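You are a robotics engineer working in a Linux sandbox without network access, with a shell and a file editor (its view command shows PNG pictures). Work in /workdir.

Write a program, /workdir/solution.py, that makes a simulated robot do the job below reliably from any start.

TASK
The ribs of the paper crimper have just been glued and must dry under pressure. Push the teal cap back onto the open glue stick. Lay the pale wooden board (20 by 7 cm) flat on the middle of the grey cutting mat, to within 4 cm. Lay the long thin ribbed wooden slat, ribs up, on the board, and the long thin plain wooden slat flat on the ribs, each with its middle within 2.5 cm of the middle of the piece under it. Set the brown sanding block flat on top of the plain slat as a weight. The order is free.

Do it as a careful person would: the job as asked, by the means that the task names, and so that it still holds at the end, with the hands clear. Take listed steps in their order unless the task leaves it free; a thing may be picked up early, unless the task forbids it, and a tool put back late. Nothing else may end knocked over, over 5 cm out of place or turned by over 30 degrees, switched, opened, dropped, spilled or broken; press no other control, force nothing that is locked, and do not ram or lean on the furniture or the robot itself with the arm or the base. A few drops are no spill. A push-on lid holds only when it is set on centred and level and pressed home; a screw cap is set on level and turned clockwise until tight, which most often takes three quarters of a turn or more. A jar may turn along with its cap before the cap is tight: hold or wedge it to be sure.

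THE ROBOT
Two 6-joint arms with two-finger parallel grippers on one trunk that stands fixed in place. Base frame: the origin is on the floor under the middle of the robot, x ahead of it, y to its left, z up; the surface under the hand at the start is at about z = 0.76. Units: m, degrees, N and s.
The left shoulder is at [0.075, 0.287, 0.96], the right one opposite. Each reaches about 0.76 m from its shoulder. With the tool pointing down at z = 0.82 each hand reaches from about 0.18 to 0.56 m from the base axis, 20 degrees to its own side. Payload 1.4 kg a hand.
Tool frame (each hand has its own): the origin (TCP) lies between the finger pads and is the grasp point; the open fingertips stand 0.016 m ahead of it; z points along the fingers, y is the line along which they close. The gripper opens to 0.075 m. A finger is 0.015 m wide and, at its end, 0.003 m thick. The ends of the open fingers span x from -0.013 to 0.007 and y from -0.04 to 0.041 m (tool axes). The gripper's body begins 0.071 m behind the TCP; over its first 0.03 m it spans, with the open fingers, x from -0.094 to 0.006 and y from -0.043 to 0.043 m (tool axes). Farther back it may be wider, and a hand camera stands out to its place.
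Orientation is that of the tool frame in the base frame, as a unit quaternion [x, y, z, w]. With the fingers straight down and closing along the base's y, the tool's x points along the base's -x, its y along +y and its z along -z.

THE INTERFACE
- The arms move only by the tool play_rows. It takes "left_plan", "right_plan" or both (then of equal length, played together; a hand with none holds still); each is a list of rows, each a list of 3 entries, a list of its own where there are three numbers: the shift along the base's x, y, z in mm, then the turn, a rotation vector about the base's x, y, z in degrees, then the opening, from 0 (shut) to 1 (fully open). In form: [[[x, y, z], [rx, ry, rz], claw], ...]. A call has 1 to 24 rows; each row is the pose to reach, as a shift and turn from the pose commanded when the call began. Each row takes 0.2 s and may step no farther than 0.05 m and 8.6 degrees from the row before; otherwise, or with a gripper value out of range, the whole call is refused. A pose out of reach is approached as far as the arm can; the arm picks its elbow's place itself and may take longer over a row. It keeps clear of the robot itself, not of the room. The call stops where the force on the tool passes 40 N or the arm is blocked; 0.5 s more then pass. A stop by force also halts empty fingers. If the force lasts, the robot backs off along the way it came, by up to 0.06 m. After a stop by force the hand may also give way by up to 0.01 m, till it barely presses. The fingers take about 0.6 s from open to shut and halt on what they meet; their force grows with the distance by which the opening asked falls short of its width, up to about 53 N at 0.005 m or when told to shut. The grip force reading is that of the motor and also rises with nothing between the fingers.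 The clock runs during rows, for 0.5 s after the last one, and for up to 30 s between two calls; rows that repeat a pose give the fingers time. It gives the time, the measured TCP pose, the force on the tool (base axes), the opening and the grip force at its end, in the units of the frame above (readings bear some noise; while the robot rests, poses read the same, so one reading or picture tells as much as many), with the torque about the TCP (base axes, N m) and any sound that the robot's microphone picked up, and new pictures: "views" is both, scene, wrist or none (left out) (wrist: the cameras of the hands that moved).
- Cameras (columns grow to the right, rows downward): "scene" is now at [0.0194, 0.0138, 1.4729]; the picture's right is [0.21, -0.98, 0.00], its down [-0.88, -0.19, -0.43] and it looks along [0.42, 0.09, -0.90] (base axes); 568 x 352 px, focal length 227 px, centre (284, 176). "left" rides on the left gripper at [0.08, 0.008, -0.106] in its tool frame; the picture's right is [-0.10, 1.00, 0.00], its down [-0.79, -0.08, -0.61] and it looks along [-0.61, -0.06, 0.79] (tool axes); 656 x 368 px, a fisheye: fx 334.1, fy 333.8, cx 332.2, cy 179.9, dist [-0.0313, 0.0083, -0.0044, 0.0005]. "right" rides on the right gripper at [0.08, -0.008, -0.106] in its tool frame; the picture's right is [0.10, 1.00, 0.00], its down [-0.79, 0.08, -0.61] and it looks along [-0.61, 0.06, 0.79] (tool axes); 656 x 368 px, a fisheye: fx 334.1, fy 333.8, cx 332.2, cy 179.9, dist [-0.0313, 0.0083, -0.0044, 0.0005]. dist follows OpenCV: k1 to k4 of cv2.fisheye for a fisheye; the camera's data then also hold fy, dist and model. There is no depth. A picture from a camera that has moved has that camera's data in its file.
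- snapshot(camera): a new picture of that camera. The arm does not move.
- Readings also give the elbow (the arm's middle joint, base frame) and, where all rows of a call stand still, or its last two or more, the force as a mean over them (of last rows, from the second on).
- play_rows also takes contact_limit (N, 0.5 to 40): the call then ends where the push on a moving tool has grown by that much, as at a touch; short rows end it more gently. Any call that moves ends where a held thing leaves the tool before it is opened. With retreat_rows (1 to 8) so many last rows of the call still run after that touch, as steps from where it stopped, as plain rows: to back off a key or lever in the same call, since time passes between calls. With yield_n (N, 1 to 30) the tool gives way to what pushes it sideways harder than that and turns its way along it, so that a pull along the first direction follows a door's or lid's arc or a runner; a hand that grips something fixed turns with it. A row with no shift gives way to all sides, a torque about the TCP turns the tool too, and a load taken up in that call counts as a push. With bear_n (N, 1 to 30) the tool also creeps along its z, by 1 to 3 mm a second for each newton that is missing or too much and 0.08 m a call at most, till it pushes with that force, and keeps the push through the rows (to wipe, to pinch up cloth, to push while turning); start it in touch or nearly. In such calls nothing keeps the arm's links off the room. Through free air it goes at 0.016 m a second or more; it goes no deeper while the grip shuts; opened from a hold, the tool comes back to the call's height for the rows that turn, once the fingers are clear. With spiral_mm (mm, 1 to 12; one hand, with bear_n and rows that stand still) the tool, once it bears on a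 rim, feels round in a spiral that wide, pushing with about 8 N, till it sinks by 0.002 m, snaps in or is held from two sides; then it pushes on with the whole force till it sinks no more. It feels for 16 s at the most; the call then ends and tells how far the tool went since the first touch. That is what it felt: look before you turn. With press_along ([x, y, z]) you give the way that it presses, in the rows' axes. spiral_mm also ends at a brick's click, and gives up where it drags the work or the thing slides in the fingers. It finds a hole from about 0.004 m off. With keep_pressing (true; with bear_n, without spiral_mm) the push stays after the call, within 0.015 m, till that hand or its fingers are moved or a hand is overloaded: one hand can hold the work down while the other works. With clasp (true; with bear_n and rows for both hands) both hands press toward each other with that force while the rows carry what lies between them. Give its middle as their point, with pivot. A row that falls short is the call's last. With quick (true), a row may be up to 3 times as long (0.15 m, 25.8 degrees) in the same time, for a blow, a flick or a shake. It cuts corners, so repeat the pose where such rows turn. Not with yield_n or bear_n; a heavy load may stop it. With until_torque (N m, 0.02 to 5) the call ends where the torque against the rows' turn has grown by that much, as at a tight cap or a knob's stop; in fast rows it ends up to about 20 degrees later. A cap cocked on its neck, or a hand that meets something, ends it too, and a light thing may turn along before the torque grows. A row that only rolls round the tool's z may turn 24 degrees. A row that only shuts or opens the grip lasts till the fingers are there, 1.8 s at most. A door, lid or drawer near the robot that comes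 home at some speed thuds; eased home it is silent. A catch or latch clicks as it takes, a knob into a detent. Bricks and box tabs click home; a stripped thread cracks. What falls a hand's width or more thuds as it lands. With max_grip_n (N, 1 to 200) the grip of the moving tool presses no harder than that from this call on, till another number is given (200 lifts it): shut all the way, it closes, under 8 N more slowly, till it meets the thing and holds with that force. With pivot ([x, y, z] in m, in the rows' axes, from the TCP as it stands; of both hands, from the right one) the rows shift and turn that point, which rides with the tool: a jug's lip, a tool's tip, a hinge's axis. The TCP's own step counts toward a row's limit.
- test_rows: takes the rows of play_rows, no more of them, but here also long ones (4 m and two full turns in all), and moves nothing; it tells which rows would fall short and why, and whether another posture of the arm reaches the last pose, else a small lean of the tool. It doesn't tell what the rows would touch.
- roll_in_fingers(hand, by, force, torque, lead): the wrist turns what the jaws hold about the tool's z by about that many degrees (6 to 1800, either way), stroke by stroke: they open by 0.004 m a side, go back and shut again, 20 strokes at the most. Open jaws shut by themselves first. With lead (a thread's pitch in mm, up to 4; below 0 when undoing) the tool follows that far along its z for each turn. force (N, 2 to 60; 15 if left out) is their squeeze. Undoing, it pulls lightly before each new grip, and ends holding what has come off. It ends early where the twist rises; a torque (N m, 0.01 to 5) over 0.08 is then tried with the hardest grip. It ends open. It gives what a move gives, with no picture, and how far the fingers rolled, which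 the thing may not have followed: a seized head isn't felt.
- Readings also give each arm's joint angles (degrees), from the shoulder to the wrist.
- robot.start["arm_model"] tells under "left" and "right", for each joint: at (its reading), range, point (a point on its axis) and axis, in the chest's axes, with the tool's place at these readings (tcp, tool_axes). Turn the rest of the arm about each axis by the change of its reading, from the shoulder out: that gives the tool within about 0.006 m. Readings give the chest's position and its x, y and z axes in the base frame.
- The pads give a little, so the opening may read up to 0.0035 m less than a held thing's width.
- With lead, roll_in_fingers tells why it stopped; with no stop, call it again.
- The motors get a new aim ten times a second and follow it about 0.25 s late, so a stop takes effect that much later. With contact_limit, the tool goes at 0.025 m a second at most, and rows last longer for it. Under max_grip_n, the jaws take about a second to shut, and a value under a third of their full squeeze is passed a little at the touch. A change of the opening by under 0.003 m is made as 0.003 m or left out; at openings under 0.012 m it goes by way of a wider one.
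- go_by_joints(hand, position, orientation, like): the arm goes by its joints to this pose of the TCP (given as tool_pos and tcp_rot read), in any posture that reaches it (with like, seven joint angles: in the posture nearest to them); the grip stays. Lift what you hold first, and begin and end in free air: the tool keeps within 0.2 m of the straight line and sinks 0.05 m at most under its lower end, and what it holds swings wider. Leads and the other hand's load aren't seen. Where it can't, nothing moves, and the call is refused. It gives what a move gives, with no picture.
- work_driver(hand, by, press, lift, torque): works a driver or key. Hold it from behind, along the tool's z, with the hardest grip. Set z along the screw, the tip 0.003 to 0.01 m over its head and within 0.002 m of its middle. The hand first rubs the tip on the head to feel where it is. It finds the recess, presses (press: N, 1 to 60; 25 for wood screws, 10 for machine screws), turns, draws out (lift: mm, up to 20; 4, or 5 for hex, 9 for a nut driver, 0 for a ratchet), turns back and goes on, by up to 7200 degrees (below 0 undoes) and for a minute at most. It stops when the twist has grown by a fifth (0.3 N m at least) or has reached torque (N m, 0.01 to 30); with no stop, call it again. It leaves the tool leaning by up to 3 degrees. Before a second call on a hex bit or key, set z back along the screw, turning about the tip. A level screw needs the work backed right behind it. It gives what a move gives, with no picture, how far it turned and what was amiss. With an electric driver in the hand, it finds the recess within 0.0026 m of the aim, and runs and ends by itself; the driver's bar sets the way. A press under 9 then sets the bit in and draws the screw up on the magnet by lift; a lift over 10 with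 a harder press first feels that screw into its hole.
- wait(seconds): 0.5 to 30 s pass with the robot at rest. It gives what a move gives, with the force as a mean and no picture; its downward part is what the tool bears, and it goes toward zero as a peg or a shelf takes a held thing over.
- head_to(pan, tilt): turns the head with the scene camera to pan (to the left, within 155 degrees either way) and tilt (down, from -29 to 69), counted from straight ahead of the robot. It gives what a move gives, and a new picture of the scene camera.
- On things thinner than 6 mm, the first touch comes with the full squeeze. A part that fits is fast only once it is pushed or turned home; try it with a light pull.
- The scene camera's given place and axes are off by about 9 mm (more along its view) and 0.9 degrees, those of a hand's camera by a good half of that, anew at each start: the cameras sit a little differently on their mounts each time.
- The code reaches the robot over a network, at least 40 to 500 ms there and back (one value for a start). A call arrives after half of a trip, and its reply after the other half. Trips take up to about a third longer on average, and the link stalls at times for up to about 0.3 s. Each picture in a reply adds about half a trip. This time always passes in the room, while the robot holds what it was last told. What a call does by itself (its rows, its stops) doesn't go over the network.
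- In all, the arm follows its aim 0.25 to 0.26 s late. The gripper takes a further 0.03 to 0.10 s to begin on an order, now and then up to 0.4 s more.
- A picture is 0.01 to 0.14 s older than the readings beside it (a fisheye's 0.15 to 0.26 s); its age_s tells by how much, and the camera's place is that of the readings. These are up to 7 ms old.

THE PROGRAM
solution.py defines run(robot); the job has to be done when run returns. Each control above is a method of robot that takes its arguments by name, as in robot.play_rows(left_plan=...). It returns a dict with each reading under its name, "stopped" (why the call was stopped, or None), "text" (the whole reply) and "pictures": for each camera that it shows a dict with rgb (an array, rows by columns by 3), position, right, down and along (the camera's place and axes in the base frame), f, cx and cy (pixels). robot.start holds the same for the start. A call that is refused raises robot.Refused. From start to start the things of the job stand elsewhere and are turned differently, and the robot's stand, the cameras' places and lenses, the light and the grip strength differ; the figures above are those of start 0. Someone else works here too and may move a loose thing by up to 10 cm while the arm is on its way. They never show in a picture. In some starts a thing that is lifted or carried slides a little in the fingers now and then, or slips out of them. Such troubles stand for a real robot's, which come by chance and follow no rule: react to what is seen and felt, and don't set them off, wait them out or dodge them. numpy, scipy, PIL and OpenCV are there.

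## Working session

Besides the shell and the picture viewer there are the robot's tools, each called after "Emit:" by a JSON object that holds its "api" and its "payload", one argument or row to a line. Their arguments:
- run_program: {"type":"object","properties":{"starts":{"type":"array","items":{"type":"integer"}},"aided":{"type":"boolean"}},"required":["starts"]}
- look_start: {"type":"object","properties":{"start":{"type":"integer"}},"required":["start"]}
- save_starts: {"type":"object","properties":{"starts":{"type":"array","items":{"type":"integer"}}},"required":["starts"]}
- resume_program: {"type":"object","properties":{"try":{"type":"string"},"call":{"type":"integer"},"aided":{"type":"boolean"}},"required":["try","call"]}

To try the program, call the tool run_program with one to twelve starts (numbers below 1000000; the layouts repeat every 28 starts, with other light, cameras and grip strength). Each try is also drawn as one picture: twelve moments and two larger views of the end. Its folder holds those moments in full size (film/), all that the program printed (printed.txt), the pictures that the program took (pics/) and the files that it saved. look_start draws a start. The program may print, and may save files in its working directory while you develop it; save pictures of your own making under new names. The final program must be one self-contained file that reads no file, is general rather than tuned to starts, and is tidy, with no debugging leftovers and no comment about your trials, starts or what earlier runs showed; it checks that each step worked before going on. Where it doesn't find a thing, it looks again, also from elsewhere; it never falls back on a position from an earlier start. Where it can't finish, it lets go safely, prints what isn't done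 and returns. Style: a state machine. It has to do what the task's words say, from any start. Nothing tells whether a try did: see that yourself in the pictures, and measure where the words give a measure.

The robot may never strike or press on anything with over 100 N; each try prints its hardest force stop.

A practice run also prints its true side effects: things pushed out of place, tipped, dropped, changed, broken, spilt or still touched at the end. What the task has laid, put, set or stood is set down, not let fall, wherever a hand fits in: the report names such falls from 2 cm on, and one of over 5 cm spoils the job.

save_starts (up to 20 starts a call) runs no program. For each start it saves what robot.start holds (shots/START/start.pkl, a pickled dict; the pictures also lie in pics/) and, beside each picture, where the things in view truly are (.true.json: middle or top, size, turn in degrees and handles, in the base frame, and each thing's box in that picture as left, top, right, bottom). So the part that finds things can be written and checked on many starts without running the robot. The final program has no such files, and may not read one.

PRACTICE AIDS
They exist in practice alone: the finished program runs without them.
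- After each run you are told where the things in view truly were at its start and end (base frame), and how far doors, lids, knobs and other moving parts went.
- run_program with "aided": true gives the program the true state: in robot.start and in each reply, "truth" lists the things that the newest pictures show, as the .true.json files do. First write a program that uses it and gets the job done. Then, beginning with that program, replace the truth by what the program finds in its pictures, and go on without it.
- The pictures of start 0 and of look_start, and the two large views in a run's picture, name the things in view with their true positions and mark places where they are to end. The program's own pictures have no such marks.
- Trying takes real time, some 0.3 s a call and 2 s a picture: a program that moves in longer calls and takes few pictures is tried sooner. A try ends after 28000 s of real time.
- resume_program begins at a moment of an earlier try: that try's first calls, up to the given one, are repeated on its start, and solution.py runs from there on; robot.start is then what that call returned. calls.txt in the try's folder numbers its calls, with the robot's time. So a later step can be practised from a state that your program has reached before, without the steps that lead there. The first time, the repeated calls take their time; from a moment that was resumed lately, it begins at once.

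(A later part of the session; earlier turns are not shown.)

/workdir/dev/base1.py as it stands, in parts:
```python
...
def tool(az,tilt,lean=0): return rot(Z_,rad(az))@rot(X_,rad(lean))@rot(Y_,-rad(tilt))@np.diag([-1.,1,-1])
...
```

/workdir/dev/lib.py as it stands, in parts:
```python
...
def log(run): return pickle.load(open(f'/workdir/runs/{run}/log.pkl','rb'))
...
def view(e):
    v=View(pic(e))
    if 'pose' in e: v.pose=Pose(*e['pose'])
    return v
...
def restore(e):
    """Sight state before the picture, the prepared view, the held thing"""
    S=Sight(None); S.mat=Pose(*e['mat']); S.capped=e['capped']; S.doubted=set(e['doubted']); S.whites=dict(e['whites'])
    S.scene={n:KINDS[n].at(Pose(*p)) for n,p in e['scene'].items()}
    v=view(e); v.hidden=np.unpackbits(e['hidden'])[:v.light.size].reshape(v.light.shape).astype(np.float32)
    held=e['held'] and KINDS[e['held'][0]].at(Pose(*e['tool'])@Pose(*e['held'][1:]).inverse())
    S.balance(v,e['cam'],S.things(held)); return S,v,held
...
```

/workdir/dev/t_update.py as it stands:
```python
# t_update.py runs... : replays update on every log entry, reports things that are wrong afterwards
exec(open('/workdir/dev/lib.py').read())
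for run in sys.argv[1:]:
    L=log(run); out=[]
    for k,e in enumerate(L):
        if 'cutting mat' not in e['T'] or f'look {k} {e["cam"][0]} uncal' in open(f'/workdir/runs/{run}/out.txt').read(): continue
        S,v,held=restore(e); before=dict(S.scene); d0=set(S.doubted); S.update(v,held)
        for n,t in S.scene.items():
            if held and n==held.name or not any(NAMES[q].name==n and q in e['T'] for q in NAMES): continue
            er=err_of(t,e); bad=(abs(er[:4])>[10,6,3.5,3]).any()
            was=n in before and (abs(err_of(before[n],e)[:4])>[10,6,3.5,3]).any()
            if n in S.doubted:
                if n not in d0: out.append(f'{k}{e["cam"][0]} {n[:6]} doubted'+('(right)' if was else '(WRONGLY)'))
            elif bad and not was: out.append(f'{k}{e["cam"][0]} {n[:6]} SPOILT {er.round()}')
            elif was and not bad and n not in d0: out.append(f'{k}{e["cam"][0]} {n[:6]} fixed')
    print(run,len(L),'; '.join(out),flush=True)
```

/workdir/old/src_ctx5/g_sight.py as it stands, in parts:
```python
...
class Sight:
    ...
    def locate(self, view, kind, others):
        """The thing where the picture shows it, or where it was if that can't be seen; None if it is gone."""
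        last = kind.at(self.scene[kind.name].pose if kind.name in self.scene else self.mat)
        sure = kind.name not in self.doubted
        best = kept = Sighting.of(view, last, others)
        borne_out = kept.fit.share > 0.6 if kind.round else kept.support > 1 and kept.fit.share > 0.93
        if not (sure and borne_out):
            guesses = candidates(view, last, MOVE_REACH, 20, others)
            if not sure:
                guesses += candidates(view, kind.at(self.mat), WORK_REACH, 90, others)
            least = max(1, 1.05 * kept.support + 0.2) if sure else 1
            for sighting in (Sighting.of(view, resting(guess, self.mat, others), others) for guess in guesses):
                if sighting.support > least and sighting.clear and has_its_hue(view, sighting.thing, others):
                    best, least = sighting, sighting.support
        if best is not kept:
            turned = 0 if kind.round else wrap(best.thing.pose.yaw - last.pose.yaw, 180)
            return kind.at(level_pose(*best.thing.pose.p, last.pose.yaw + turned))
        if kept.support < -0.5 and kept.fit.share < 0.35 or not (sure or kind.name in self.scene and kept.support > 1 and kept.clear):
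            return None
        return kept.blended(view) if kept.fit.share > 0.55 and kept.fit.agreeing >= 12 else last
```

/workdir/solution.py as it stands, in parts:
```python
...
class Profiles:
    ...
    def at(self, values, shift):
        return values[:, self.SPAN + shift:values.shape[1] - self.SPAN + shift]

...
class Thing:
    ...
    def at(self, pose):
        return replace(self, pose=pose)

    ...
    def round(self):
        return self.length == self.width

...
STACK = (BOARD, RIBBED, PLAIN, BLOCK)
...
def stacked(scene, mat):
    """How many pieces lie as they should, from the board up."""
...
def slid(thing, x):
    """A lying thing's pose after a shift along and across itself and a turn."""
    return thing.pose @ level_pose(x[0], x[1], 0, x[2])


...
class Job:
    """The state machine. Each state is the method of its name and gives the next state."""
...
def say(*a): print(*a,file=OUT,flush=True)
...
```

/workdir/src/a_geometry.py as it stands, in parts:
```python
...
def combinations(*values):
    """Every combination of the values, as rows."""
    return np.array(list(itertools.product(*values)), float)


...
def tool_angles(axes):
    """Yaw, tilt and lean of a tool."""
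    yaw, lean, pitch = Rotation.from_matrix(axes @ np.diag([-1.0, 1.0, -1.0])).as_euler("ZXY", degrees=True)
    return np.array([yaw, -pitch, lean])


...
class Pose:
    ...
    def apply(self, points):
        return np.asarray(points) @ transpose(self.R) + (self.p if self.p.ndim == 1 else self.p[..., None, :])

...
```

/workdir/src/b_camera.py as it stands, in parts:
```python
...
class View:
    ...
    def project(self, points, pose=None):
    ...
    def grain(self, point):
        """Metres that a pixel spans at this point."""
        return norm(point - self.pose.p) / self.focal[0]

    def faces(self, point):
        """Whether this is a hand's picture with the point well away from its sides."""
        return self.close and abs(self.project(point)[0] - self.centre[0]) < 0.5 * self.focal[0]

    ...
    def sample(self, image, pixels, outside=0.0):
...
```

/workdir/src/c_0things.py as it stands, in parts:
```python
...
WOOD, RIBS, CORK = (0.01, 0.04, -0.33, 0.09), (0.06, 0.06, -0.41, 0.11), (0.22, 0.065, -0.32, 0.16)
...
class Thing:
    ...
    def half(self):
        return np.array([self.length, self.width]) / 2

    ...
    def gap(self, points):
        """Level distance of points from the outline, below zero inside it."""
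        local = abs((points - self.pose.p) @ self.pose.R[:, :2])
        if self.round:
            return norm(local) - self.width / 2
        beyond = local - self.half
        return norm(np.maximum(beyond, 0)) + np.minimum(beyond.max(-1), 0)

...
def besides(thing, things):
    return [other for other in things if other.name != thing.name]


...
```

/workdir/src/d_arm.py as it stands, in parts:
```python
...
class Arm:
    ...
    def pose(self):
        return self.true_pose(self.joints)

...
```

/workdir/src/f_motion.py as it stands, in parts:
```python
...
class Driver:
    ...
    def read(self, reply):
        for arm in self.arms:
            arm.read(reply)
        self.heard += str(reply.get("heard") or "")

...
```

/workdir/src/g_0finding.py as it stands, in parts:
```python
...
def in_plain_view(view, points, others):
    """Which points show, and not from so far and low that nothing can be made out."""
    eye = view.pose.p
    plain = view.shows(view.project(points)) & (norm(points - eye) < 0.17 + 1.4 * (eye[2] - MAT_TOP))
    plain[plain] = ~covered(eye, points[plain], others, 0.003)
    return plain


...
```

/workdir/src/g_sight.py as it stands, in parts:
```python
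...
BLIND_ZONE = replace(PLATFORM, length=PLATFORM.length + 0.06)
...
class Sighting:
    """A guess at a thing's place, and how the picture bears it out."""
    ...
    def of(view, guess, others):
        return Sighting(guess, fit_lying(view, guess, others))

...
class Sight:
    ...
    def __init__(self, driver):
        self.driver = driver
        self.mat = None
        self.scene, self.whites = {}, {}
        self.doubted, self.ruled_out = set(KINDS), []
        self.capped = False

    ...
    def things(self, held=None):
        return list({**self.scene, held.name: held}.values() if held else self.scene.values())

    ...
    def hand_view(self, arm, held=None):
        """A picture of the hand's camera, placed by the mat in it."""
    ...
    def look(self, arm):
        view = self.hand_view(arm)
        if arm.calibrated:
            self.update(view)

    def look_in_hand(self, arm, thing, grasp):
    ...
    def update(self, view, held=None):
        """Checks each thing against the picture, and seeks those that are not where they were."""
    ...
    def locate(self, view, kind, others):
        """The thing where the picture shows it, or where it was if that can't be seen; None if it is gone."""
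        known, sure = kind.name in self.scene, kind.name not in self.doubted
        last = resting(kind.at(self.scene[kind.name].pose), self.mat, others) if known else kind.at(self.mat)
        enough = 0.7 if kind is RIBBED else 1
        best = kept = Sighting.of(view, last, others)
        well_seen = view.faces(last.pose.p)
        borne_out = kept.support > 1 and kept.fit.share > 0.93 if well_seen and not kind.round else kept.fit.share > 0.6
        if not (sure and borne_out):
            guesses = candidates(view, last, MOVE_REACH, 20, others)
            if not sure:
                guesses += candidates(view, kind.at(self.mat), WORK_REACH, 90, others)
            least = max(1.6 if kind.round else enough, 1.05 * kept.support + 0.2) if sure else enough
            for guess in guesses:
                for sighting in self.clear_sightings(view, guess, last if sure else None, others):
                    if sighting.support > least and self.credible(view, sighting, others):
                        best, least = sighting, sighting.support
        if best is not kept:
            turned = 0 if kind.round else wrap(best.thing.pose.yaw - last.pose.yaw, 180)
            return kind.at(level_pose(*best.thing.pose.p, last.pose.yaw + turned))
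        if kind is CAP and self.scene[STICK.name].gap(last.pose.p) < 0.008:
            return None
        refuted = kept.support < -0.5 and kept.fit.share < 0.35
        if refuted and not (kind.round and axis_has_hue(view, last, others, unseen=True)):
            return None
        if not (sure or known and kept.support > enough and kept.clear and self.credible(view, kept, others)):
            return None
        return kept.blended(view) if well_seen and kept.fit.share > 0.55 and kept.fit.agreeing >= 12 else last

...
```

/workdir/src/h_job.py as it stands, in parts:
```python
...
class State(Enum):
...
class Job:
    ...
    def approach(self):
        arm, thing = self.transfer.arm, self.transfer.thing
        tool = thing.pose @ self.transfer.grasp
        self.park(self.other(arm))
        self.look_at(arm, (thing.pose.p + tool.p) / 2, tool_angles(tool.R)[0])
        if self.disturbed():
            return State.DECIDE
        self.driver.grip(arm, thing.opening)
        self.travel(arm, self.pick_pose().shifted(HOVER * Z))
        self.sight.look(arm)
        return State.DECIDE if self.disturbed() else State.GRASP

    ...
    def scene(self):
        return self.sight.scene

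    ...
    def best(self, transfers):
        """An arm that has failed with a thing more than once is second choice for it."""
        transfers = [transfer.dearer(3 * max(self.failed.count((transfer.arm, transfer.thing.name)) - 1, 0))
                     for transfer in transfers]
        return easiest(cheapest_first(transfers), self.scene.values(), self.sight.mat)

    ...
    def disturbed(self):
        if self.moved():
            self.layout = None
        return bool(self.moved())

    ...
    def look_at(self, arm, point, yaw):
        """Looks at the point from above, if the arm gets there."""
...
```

```bash
cd /workdir; cat src/e_planning.py
```

```text
# ---------------------------------------------------------------- planning

HOVER = 0.04
SAFE_HEIGHT = 0.875
CARRY_GAP = 0.022
LEG_LENGTH = 0.13
CAP_TILT = 15
TILTS = (0, 8, 14, 20, 25, 30, 35, 40, 45)
PAD_MIDDLE = np.array([-0.001, 0, 0.01])
TIP_CORNERS = np.array([[7.1, 1.7, 12.9], [5.0, 0, 15.7], [-6.4, 0, 16.1]]) / 1000
TIP_SKIN = 0.0014
TIP_CLEARANCE = 0.004
BOARD_TOLERANCE = 0.036
STICK_LEEWAY = 0.037
OVERHANG_ROOM = 0.025
MOST_SWING = 8
DETOUR_COST = 6.0
CLIMB_COST = 4.0


class Trouble(Exception):
    """A step did not work."""


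@dataclass
class Body:
    """Points in the tool's frame, with the room that each needs and how far each sinks if a held thing swings."""

    points: np.ndarray
    margins: np.ndarray
    sags: np.ndarray = 0.0
    headroom: float = CARRY_GAP

    @staticmethod
    def of_hand(opening):
        z = np.array([16, 8, 0, -10, -20, -32, -45, -58, -70])
        back, thick = np.interp(-z, (-16, 23, 70), (-7, -36, -72)), np.interp(-z, (-16, 14, 58), (3, 7, 24))
        finger = np.concatenate([np.stack([7 + k * (back - 7), thick, z], 1) for k in (0, 0.5, 1)]) / 1000
        fingers = np.r_[on_finger(finger, 1, opening), on_finger(finger, -1, opening)]
        housing = combinations(np.linspace(-0.094, 0.01, 5), np.linspace(-0.046, 0.046, 5), (-0.071, -0.105))
        camera = np.array([[0.05, 0, -0.125], [0.086, 0, -0.113]])
        return Body(np.r_[fingers, housing, camera],
                    np.r_[0.0055 - 0.08 * fingers[:, 2], np.full(len(housing), 0.014), 0.03, 0.032])

    def carrying(self, thing, held):
        """A flat thing may slide down by its own height before it is lost."""
        cloud = held.apply(thing.cloud)
        return Body(np.r_[self.points, cloud], np.r_[self.margins, np.full(len(cloud), 0.01)],
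                    np.r_[0 * self.margins, 0.5 * norm(cloud - PAD_MIDDLE)],
                    max(CARRY_GAP, 0 if thing.round else thing.height + 0.003))

    def tighter(self, share):
        return replace(self, margins=share * self.margins, headroom=share * self.headroom)


def tips_below(axes, opening):
    """How far the fingertips reach under the TCP."""
    tips = np.r_[on_finger(TIP_CORNERS, 1, opening), on_finger(TIP_CORNERS, -1, opening)]
    return TIP_SKIN - (axes[..., 2, :] @ tips.T).min(-1)


def ways_to_hold(thing, leaning):
    """Tool poses in the thing's frame, and how awkward each is."""
    reach = max(thing.length / 2 - (0.013 if thing.width < 0.03 else 0.035), 0)
    offsets = np.linspace(-reach, reach, 1 + 2 * round(reach / 0.015))
    yaws = np.arange(-180, 180, 15) if thing.round else (0, 180)
    steepest = np.degrees(np.arcsin(min((thing.height - 0.003) / thing.width, 0.33))) if leaning else 0
    yaw, tilt, lean, offset = combinations(yaws, TILTS, np.unique(steepest * np.linspace(-1, 1, 7)), offsets).T
    axes = tool_axes(yaw, tilt, lean)
    places = offset[:, None] * X - axes @ PAD_MIDDLE
    places[:, 2] = np.where(lean == 0, thing.tips_at, 0.001) + tips_below(axes, thing.opening)
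    droop = offset / (0.08 if thing.width < 0.03 else 0.2 * thing.length)
    return Pose(places, axes), droop ** 2 + ((tilt - 14) / 20) ** 2 + (lean / 8) ** 2


def rate(arm, tools, body, obstacles):
    """Cost of coming down to each tool pose; infinite where the arm or the hand doesn't get there."""
    spare = np.minimum(arm.joints_for(tools)[1], arm.joints_for(tools.shifted(HOVER * Z))[1])
    cost = np.full(spare.shape, np.inf)
    within = spare > 2
    points = tools[within].apply(body.points)
    room = np.full(points.shape[:-1], 1.0)
    for obstacle in [*obstacles, arm.platform()]:
        room = np.minimum(room, np.maximum(obstacle.gap(points), points[..., 2] - obstacle.top))
    room = (room - body.margins).min(-1)
    cost[within] = np.where(room > 0, (4 / spare[within]) ** 2 + 2 * np.maximum(1 - room / 0.012, 0), np.inf)
    return cost


def in_the_way(thing, others):
    return [other for other in besides(thing, others) if other.top > thing.bottom + 0.0025]


@dataclass
class Transfer:
    """Which arm takes which thing how, and where it puts it."""

    arm: Arm
    thing: Thing
    grasp: Pose
    target: Pose
    cost: float

    @property
    def body(self):
        return Body.of_hand(self.thing.width).carrying(self.thing, self.grasp.inverse())

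    def dearer(self, more):
        return replace(self, cost=self.cost + more)


def cheapest_first(transfers):
    return sorted(transfers, key=lambda transfer: transfer.cost)


class Picks:
    """The ways in which the arms can take a thing where it lies; with no pose, anywhere."""

    def __init__(self, arms, thing, others, leaning=False):
        self.thing, self.hand = thing, Body.of_hand(thing.opening)
        grasps, awkward = ways_to_hold(thing, leaning)
        self.options = []
        for arm in arms:
            cost = awkward
            if thing.pose is not None:
                cost = cost + rate(arm, thing.pose @ grasps, self.hand, in_the_way(thing, others))
            if np.isfinite(cost).any():
                self.options.append((arm, grasps[np.isfinite(cost)], cost[np.isfinite(cost)]))

    def to(self, target, others, least_gap=0.01):
        """The transfers to the target, cheapest first."""
        placed = self.thing.at(target)
        obstacles = in_the_way(placed, others)
        if any(placed.gap_to(obstacle) < least_gap for obstacle in obstacles):
            return []
        transfers = []
        for (arm, grasps, cost), flip in itertools.product(self.options, (0,) if placed.round else (0, 180)):
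            pose = target.turned(Z, flip)
            cost = cost + rate(arm, pose @ grasps, self.hand, obstacles)
            transfers += [Transfer(arm, self.thing, grasps[k], pose, cost[k])
                          for k in np.argsort(cost)[:3] if cost[k] < np.inf]
        return cheapest_first(transfers)

    def cost_to(self, target, others):
        return min((transfer.cost for transfer in self.to(target, others)), default=np.inf)


def capping_transfers(arms, cap, stick, others):
    """Transfers of the cap to its seat; the cap's own turn is free."""
    picks, transfers = Picks(arms, cap, others), []
    seats = Pose(stick.pose.p + SEAT * Z, turn(Z, np.arange(-180, 180, 15)))
    for arm, grasps, costs in picks.options:
        for k in np.argsort(costs)[:60]:
            tools = seats @ grasps[k]
            tipped = seats @ tipped_cap(grasps[k], CAP_TILT) @ grasps[k]
            pressing = tools.shifted(-0.05 * Z)
            cost = costs[k] + sum(rate(arm, poses, picks.hand, []) for poses in (tools, pressing, tipped))
            cost += (wrap(tool_angles(grasps[k].R)[0] + seats.yaw - bearing(stick.pose.p - arm.base)) / 25) ** 2
            if cost.min() < np.inf:
                transfers.append(Transfer(arm, cap, grasps[k], seats[cost.argmin()], cost.min()))
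    return cheapest_first(transfers)


def tipped_cap(grasp, degrees):
    """The cap's own turn about the middle of its rim when the hand is tilted farther."""
    return Pose(np.zeros(3), turn(grasp.R[:, 1], -degrees))


def stack_on(board_pose):
    """The four pieces as they are to lie."""
    bottoms = np.cumsum([0] + [thing.height for thing in STACK])
    return [thing.at(board_pose.shifted(bottom * Z)) for thing, bottom in zip(STACK, bottoms)]


def lane(board_pose):
    """The room that the stack needs."""
    return replace(BOARD, length=RIBBED.length + 0.01, width=BOARD.width + 0.03, pose=board_pose)


def stick_spots(mat, stick, home, board, loose):
    """Where the glue stick might stand while the stack is built, with the cost of taking it there and home."""
    along, across = board.R[:, 0], board.R[:, 1] * np.sign((home - board.p) @ board.R[:, 1])
    cramped = (max(0.016 - lane(board).gap(home + STICK_LEEWAY * across), 0) / 0.003) ** 2
    spots = [(cramped, stick)]
    shifts = [(1, STICK_LEEWAY * across)] + [(2, 0.12 * across + ahead * along) for ahead in (0, -0.07, 0.07)]
    for transfers, shift in shifts:
        standing = stick.at(Pose(home + shift, stick.pose.R))
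        if on_mat(mat, standing.pose.p, 0.015) and all(standing.gap_to(thing) > 0.01 for thing in loose):
            spots.append((cramped + transfers * DETOUR_COST, standing))
    return spots[:3]


def plan_layout(arms, mat, scene, level, stick_home):
    """Where the board is to lie and where the glue stick is to stand, so that all that is left can be stacked."""
    stick, pieces = scene[STICK.name], [scene[thing.name] for thing in STACK]
    boards = [(0.0, scene[BOARD.name].pose, level)] if level else []
    if level < 2:
        shifts = [np.zeros(3), *(radius * heading(angle) for radius in (0.014, 0.026) for angle in range(0, 360, 45))]
        for shift, yaw in itertools.product(shifts, range(-90, 90, 10)):
            cost = DETOUR_COST * level + (norm(shift) / 0.022) ** 2 + (yaw / 60) ** 2
            boards.append((cost, Pose(mat.p + shift, turn(Z, yaw)), 0))
    layouts = []
    for cost, board, done in boards:
        cost += DETOUR_COST / 2 * sum(lane(board).gap_to(piece) < 0 for piece in pieces[max(done, 1):])
        layouts += [(cost + more, board, done, standing)
                    for more, standing in stick_spots(mat, stick, stick_home, board, pieces)]
    direct = [Picks(arms, piece, [stick]) for piece in pieces]
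    regrasped = [Picks(arms, thing, []) for thing in STACK]
    least = [min([DETOUR_COST] + [cost.min() for _, _, cost in picks.options]) for picks in direct]
    rated, bound = [], np.inf
    for cost, board, done, standing in sorted(layouts, key=lambda layout: layout[0]):
        cost, obstacle, moves = cost + sum(least[done:]), [replace(standing, length=0.031, width=0.031)], []
        for k, placed in list(enumerate(stack_on(board)))[done:]:
            if cost < bound:
                transfers = direct[k].to(placed.pose, obstacle)
                step = transfers[0].cost if transfers else np.inf
                if step > DETOUR_COST + least[k]:
                    step = min(step, DETOUR_COST + least[k] + regrasped[k].cost_to(placed.pose, obstacle))
                cost += step - least[k]
                moves += transfers[:1]
        if cost < bound:
            rated.append((cost, board, standing, moves))
            bound = min(bound, cost + CLIMB_COST)
    best, best_cost = None, np.inf
    for cost, board, standing, moves in sorted(rated, key=lambda layout: layout[0])[:30]:
        for move in moves:
            if cost < best_cost and climbs(move, standing, mat):
                cost += CLIMB_COST
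        if cost < best_cost:
            best, best_cost = (board, standing), cost
    if best is None:
        raise Trouble("there is no way to build the stack")
    return best


def climbs(transfer, stick, mat):
    """Whether the thing would have to be carried over the glue stick."""
    way, cost = whole_route(transfer, [stick], mat)
    return cost == np.inf or (way @ transfer.grasp.inverse()).p[:, 2].max() > MAT_TOP + 0.07


def homing_transfers(arms, stick, home, others):
    """Transfers that take the glue stick back to where it stood, or as near as there is room."""
    picks, transfers = Picks(arms, stick, others), []
    for radius, angle in [(0, 0), *combinations((0.02, 0.03, STICK_LEEWAY, 0.042), range(0, 360, 15))]:
        standing = stick.at(Pose(home + radius * heading(angle), stick.pose.R))
        gap = min(standing.gap_to(other) for other in in_the_way(standing, others))
        cost = (radius / 0.02) ** 2 + max(0.015 - gap, 0) / 0.003
        transfers += [transfer.dearer(cost) for transfer in picks.to(standing.pose, others, 0.004)[:1]]
    return cheapest_first(transfers)


def parking_transfers(arms, mat, thing, others, board):
    """Transfers to free spots on the mat from which the thing can go onto the stack later."""
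    final = next(placed for placed in stack_on(board) if placed.name == thing.name)
    stick = [other for other in others if other.name == STICK.name]
    picks = Picks(arms, thing, others, leaning=True)
    spots = []
    for x, y, yaw in combinations(*(np.arange(0.04 - half, half - 0.03, 0.03) for half in MAT_HALF), range(0, 180, 15)):
        spot = mat @ level_pose(x, y, 0, yaw)
        spots.append((apart(spot, thing.pose) / 0.15 + abs(wrap(spot.yaw - thing.pose.yaw, 180)) / 90, thing.at(spot)))
    neighbours = besides(thing, others) + ([] if thing.name == BOARD.name else [lane(board)])
    transfers, tried = [], 0
    for effort, parked in sorted(spots, key=lambda spot: spot[0]):
        overhang = (abs(mat.inverse().apply(parked.pose.apply(parked.corners))[:, :2]) - MAT_HALF).max()
        if overhang > thing.length / 8 or any(parked.gap_to(other) < 0.02 for other in neighbours):
            continue
        there = picks.to(parked.pose, others)
        onward = Picks(arms, parked, others).cost_to(final.pose, stick) if there else np.inf
        transfers += [transfer.dearer(effort + min(onward, 50)) for transfer in there[:1]]
        tried += 1 if onward == np.inf else 8
        if tried > 400:
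            break
    return cheapest_first(transfers)


def route(arm, start, goal, body, obstacles, floor, mat):
    """A low, short and free way between two tool poses, by one point between; with its cost.

    The poses begin and end straight over `start` and `goal`, as high as is needed there.
    """
    first, last = (np.r_[pose.p, tool_angles(pose.R)] for pose in (start, goal))
    for end in (first, last):
        facing = bearing(end[:3] - arm.base)
        end[3] = facing + wrap(end[3] - facing)
    asides = [np.zeros(3), *(radius * heading(angle) for radius in (0.06, 0.12, 0.19) for angle in range(0, 360, 45))]
    turns = ((0, 0), (25, 0), (-25, 0), (50, 0), (-50, 0), (0, 12))
    vias = (first + last) / 2 + np.array([[*aside, yaw, tilt, 0] for aside in asides for yaw, tilt in turns])[:, None]
    u = np.linspace(0, 1, 16)[:, None]
    ways = np.concatenate([first + u * (vias - first), vias + u[1:] * (last - vias)], 1)
    poses = Pose(ways[..., :3], tool_axes(*np.moveaxis(ways[..., 3:], -1, 0)))
    points = poses.apply(body.points)
    travel = np.cumsum(norm(np.diff(points, axis=1, prepend=points[:, :1])).max(-1), 1)
    margins = body.margins + np.minimum(0.3 * np.minimum(travel, travel[:, -1:] - travel), 0.012)[..., None]
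    needed = np.full(margins.shape, floor)
    for obstacle in [*obstacles, arm.platform()]:
        over = obstacle.top + np.maximum(body.headroom, body.margins) + body.sags * (obstacle.name == STICK.name)
        needed = np.where(obstacle.gap(points) < margins, np.maximum(needed, over), needed)
    heights = poses.p[..., 2] + np.maximum(needed - points[..., 2], 0).max(-1)
    ramps = 1.5 * np.maximum(abs(travel[:, :, None] - travel[:, None]) - 0.015, 0)
    heights = (heights[:, None] - ramps).max(-1)
    heights = np.minimum(np.maximum.accumulate(heights, 1), np.maximum.accumulate(heights[:, ::-1], 1)[:, ::-1])
    poses = Pose(np.dstack([poses.p[..., :2], heights]), poses.R)
    costs = 30 * (heights - ways[..., 2]).max(1) + 3 * travel[:, -1] + (vias[:, 0, 4] - vias[0, 0, 4]) / 30
    if mat is not None:
        costs += 10 * np.maximum(abs(mat.inverse().apply(points)[..., :2]) - MAT_HALF, 0).max((2, 3)).mean(1)
    spare = arm.joints_for(poses)[1]
    at_start = arm.joints_for(start)[1]
    costs[spare.min(1) < min(0.5, at_start - 0.8 * abs(at_start))] = np.inf
    return poses[costs.argmin()], costs.min()


def carrying_route(transfer, start, goal, others, mat):
    return route(transfer.arm, start, goal, transfer.body, besides(transfer.thing, others), MAT_TOP + CARRY_GAP, mat)


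def drawing_out(transfer, others):
    """The level shift that takes the thing from under the platform, which overhangs the table."""
    thing, arm = transfer.thing, transfer.arm
    along = thing.pose.R[:, 0] * np.sign(thing.pose.R[0, 0])
    shifts = np.array([distance * way for distance in np.arange(0, 0.15, 0.01) for way in (along, unit(along + X), X)])
    poses = thing.pose.shifted(shifts)[:]
    clear = arm.platform().gap(poses.apply(thing.corners)).min(-1) > OVERHANG_ROOM
    if not clear[0]:
        clear &= rate(arm, poses @ transfer.grasp, transfer.body, in_the_way(thing, others)) < np.inf
    return shifts[clear.argmax()]


def whole_route(transfer, others, mat):
    start = transfer.thing.pose.shifted(drawing_out(transfer, others))
    return carrying_route(transfer, start @ transfer.grasp, transfer.target @ transfer.grasp, others, mat)


def legs(start, way, thing):
    """The way in stretches after each of which the thing in the hand is worth another look."""
    steps = way.minus(Pose(np.r_[[start.p], way.p[:-1]], np.r_[[start.R], way.R[:-1]]))
    travel = np.cumsum(norm(steps[:, :3]) + np.radians(norm(steps[:, 3:])) * thing.length / 4)
    leg = (0.999 * travel / (travel[-1] + 1e-9) * np.ceil(travel[-1] / LEG_LENGTH)).astype(int)
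    return [way[leg == k] for k in np.unique(leg)]


def easiest(transfers, others, mat):
    """The transfer that is best with its way counted in; None if none has a way."""
    best, best_cost = None, np.inf
    for k, transfer in enumerate(transfers[:16]):
        if best is None or (k < 6 and transfer.cost < best_cost - 2):
            cost = transfer.cost + whole_route(transfer, others, mat)[1]
            if cost < best_cost:
                best, best_cost = transfer, cost
    return best


def viewpoint(arm, point, yaw):
    """A pose high over all things from which the hand's camera sees the point well; None if there is none."""
    to_face = wrap(bearing(point - arm.base) - yaw)
    turned, tilt, distance = combinations((0, 0.5, 1), range(0, 41, 5), np.arange(0.24, 0.5, 0.02)).T
    axes = tool_axes(yaw + turned * to_face, tilt)
    sight = arm.mount.R @ turn(X, 13) @ Z
    poses = Pose(point - rotate(axes, arm.mount.p + distance[:, None] * sight), axes)
    fits = (arm.joints_for(poses)[1] > 4) & (poses.p[:, 2] > SAFE_HEIGHT + 0.02)
    costs = np.where(fits, distance / 0.04 + tilt / 20 + turned * abs(to_face) / 30, np.inf)
    return poses[costs.argmin()] if fits.any() else None


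def lookouts(mat):
    """Points for the hands to look at: the two sides of the mat, its middle, and all round it."""
    rings = ((0.12, (0, 180)), (0.03, (0, 180)), (0.24, range(0, 360, 45)))
    return [mat.apply(radius * heading(angle)) for radius, angles in rings for angle in angles]


def seated_grasp(thing, tool, planned):
    """The tool's pose in the thing's frame once the shut pads have squared and centred the thing."""
    measured = thing.pose.inverse() @ tool
    yaw, _, lean = tool_angles(planned.R)
    axes = tool_axes(yaw, tool_angles(measured.R)[1], lean)
    across = heading(yaw + 90)
    return Pose(measured.p - across * (across @ (measured.p + axes @ PAD_MIDDLE)), axes)


def swing(thing, grasp, first):
    """How far a flat thing has turned between the pads since it was first grasped."""
    return 0.0 if thing.round else to_rotvec(first.R.T @ grasp.R)[1]


def unswung(thing, grasp, first):
    """The grasp that a thing which has swung comes back to as it lands on a bare top."""
    pads = Pose(PAD_MIDDLE, np.eye(3))
    return grasp @ pads.turned(Y, -swing(thing, grasp, first)) @ pads.inverse()


def displacement(before, after):
    """How far the ends of a thing have moved."""
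    askew = 0 if before.round else norm(np.cross(before.pose.R[:, 0], after.pose.R[:, 0]))
    return norm(before.pose.p - after.pose.p) + askew * before.length / 2


def stacked(scene, mat):
    """How many pieces lie as they should, from the board up."""
    board = scene.get(BOARD.name)
    if board is None or apart(board.pose, mat) > BOARD_TOLERANCE or board.bottom > MAT_TOP + 0.001:
        return 0
    for level, (aside, askew) in enumerate(((0.012, 10), (0.005, 2.5), (0.0065, 15)), 1):
        if STACK[level].name not in scene:
            return level
        offset = place_on(scene, level).inverse() @ scene[STACK[level].name].pose
        if (abs(offset.p) > (0.016, aside, 0.001)).any() or abs(wrap(offset.yaw, 180)) > askew:
            return level
    return len(STACK)


def place_on(scene, level):
    """Where the piece of this level belongs, on the pieces as they lie."""
    under = scene[STACK[level - 1].name]
    place = under.pose.shifted(under.height * Z)
    if STACK[level] is BLOCK:
        across = place.R[:, 1]
        place = place.shifted(0.6 * across * (across @ (scene[RIBBED.name].pose.p - place.p)))
    return place
```

```bash
cd /workdir; cat > dev/t_sect.py <<'E'
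exec(open('/workdir/dev/lib.py').read())
for run in sys.argv[1:]:
    L=log(run); out=[]
    for k,e in enumerate(L):
        if 'plain slat' not in e['scene'] or e['cam']=='scene' or (e['held'] and e['held'][0]=='plain slat'): continue
        S,v,held=restore(e); t=S.scene['plain slat']
        if t.bottom<.775 or not v.faces(t.pose.p): continue
        others=[BLIND_ZONE,*besides(t,S.things(held))]
        top=(combinations(np.linspace(-0.95,0.95,20),np.linspace(-0.6,0.6,7),[1])*[*t.half,t.height])
        pts=t.pose.apply(top); ok=in_plain_view(v,pts,others)&(np.array([v.grain(p) for p in pts])<0.0012)
        b=v.sample(v.red-0.2*(v.blue-WOOD[2]),v.project(pts))
        xs=np.unique(top[:,0]); row=[b[top[:,0]==x].mean() for x in xs if ok[top[:,0]==x].all()]
        sd=[b[top[:,0]==x].std() for x in xs if ok[top[:,0]==x].all()]
        if len(row)>2: out.append(f'{k}{e["tag"][:3]} {np.sort(row)[-2]*1e3:.0f}/{np.sort(sd)[-2]*1e3:.0f}')
    print(run,*out,flush=True)
E
python3 dev/t_sect.py $(cd runs; ls -d 038_* 032_* 028_*)
```

```text
028_start102 48rel 10/9 49rel 12/9 50app 27/7 54car 35/7 57rel 18/4 58rel 16/8
028_start103 41rel 18/7 42rel 10/7 43app 28/6 54car 13/5 59rel 24/4 60rel 27/7
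028_start104 39rel 7/8 40rel 9/8 41app 31/11 50rel 28/10 51app 32/10 52app 31/9 57rel 21/5 58rel 22/5
028_start105 54rel 20/8 55rel 18/8 56app 17/8 57app 22/8 58gra 13/8 59car 34/7 60car 57/10 61set 51/12 62rel 18/4 63rel 17/9
028_start106 39rel 24/13 40rel 15/12 41app 33/13 42app 33/8 48rel 20/9
028_start107 43rel 23/9 44rel 18/8 45app 37/10 46app 40/8 47gra 28/9 52rel 35/9
028_start108 40rel 32/25 41rel 18/8 42app 13/6 43app 14/7
028_start109 46rel 9/10 47rel 12/9 52car -7/9 55rel -9/10
028_start110 40rel 6/7 41rel 13/8 50app 19/6 52car 26/4 54car 19/10 58rel 21/7
028_start111 46rel 33/8 47rel 38/10 48app 8/5 49app 18/6 50gra 20/7 51car 19/10 55rel 28/9
028_start112 50rel 13/8 51rel 18/9 55car 28/8 58rel 16/7 59rel 19/9
028_start113 42rel 27/5 43rel 26/10 44app 32/5 51rel 25/8
032_start108 40rel 18/7 41rel 14/8 42app 33/7 45car 30/5 48rel 15/5 49rel 20/6
032_start114 41rel 4/8 42rel 11/9 43app 33/10 44app 35/9 45gra 28/8 49rel 5/8 50rel 9/12
032_start115 41rel 7/9 42rel 17/10 44app 9/7 59rel 16/7
032_start116 41rel 4/9 42rel 19/10 43app 32/8 46car 29/8 50set 44/14 52rel 21/10
032_start117 40rel 13/10 41rel 18/11 49rel 29/9
032_start118 42rel 16/5 43rel 17/7 44app 12/8 47car 27/4 51rel 18/6
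032_start119 40rel 12/11 41rel 15/10 42app 31/8 43app 32/7 44gra 28/8 50rel 27/11
032_start120 56rel 8/10 57rel 14/10 58app 35/7 65rel 21/9 66app 26/9 69car 24/8 70car 16/9 71set 17/7 72rel 17/9 73rel 21/10
032_start121 42rel 16/7 43rel 22/11 44app 29/9 45app 24/9 46gra 20/7 49car 25/6 53rel 19/9
032_start122 55rel 28/8 56rel 25/6 60car 23/6 64rel 86/64
032_start123 37rel 13/9 38rel 13/9 39app 27/9 40app 36/8 41gra 15/7 42car 24/9 46rel 10/7
032_start124 47rel 4/9 48rel 7/9 49app 26/6 50app 21/10 51gra 20/5 52car 31/8 55rel 18/7 56rel 17/8
038_start137 45rel 4/8 46rel 1/8 51car 29/13 52set 19/12 54rel -3/9
038_start138 41rel -6/9 42rel -6/6 53car 18/4 59rel -8/7
038_start139 48rel 91/53 49rel 93/45 50app 12/4 51app 32/10 52gra 31/8 53car 30/9 56rel 90/46 57rel 99/38
038_start140 44rel 11/7 45rel 16/8 46app 31/6 52rel 17/7 53rel 23/7
038_start141 38rel 32/5 39rel 28/8 40app 31/6 44car 31/6 48rel 27/6
038_start142 41rel 7/8 42rel 12/9 43app 30/10 44app 31/9 45gra 30/9 46car 29/9 50rel 11/12
038_start143 40rel -0/9 41rel 7/11 43app 8/8 58rel 9/9
038_start144 38rel 7/8 39rel 18/9 43car 31/10 46car 48/11 49rel 24/8
038_start155 41rel 6/15 42rel 2/12 43app 30/10 50rel 28/10
038_start156 39rel 9/9 40rel 19/9 41app 30/13 42app 22/11 43gra 26/7 57rel 11/7 58rel 16/8
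038_start162 38rel 5/13 39rel 7/13 40app 28/8 41app 22/7 47rel 13/9
038_start164 36rel 12/12 37rel 12/12 38app 32/7 41car 28/6 44rel 16/6 45rel 17/9
```

```bash
cd /workdir; (python3 dev/t_update.py $(cd runs; ls -d 038_*) > /tmp/upd_before.txt 2>&1; echo done >> /tmp/upd_before.txt) & sleep 3; python3 - <<'E'
p='/workdir/src/g_sight.py'; s=open(p).read()
s=s.replace('''        self.mat = None
        self.scene''','''        self.mat = self.last_look = None
        self.scene''')
s=s.replace('''        view = self.hand_view(arm)
        if arm.calibrated:
            self.update(view)
''','''        self.last_look = self.hand_view(arm)
        if arm.calibrated:
            self.update(self.last_look)

    def shows_end(self, name):
        """Whether the last look of an empty hand has shown where the thing ends."""
        thing = self.scene[name]
        sighting = Sighting.of(self.last_look, thing, [BLIND_ZONE, *besides(thing, self.things())])
        return self.last_look.faces(thing.pose.p) and sighting.clear
''')
s=s.replace('''        borne_out = kept.support > 1 and kept.fit.share > 0.93 if well_seen and not kind.round else kept.fit.share > 0.6
''','''        borne_out = kept.fit.share > 0.6
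        if well_seen and not kind.round:
            borne_out = kept.support > 1 and kept.fit.share > 0.93 and kept.shows_end
''')
s=s.replace('''        if best is not kept:
''','''        # At a picture's side, a slat's end is not told from other edges that cross it.
        false_end = sure and kind.slat and view.close and not well_seen and last.gap(best.thing.pose.p) < 0
        if best is not kept and not false_end:
''')
open(p,'w').write(s)
p='/workdir/src/h_job.py'; s=open(p).read()
s=s.replace('''        self.look_at(arm, (thing.pose.p + tool.p) / 2, tool_angles(tool.R)[0])
        if self.disturbed():
            return State.DECIDE
''','''        ends = [thing.pose.apply(side * 0.8 * thing.half[0] * X) for side in (1, -1) if thing.slat]
        for point in ((thing.pose.p + tool.p) / 2, *ends):
            self.look_at(arm, point, tool_angles(tool.R)[0])
            if self.disturbed():
                return State.DECIDE
            if self.sight.shows_end(thing.name):
                break
''')
open(p,'w').write(s)
E
python3 dev/t_update.py $(cd runs; ls -d 038_*) > /tmp/upd_after.txt 2>&1; wait; cat /tmp/upd_before.txt /tmp/upd_after.txt
```

```text
038_start137 56 
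038_start138 61 
038_start139 59 38r plain  SPOILT [-106.   -2.   -1.    1.    0.]
038_start140 55 
038_start141 50 10l plain  SPOILT [ 1. -8. -1. -1.  0.]; 11l plain  fixed
038_start142 52 1s ribbed SPOILT [22.  2.  0. -0.  0.]; 4r ribbed fixed; 5l plain  SPOILT [ -1. -19.  -1.  -0.   0.]; 6r plain  fixed
038_start143 60 
038_start144 51 
038_start155 52 16r ribbed SPOILT [0. 7. 0. 3. 0.]; 19r ribbed fixed; 23r ribbed fixed
038_start156 60 
038_start162 49 
038_start164 47 
done
038_start137 56 
038_start138 61 
038_start139 59 
038_start140 55 
038_start141 50 10l plain  SPOILT [ 1. -8. -1. -1.  0.]; 11l plain  fixed
038_start142 52 1s ribbed SPOILT [22.  2.  0. -0.  0.]; 4r ribbed fixed; 5l plain  SPOILT [ -1. -19.  -1.  -0.   0.]; 6r plain  fixed
038_start143 60 
038_start144 51 
038_start155 52 16r ribbed SPOILT [0. 7. 0. 3. 0.]; 19r ribbed fixed; 23r ribbed fixed
038_start156 60 
038_start162 49 
038_start164 47 
```

```bash
cd /workdir; cat mk_dev.sh; cat > dev/inject_along.py <<'E'


_next=Job.next_transfer
def _inj(self):
    done=self.__dict__.setdefault('injected',set())
    if self.sight.capped:
        level=stacked(self.scene,self.sight.mat)
        if level in (1,2) and level not in done:
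            done.add(level); t=self.scene[STACK[level].name]
            rng=np.random.default_rng(int(abs(t.pose.p[0])*1e6)); d=rng.uniform(.03,.11)*(1 if rng.random()<.3 else -1)*np.sign(t.pose.R[0,0])
            self.scene[t.name]=t.at(slid(t,(d,0,0))); say('   INJECT',t.name,round(d*1e3))
    return _next(self)
Job.next_transfer=_inj
E
sh mk_dev.sh; cat dev/inject_along.py >> solution.py
```

```text
cd /workdir; cat src/*.py dev/tracer.py > solution.py; python3 -m py_compile solution.py
```

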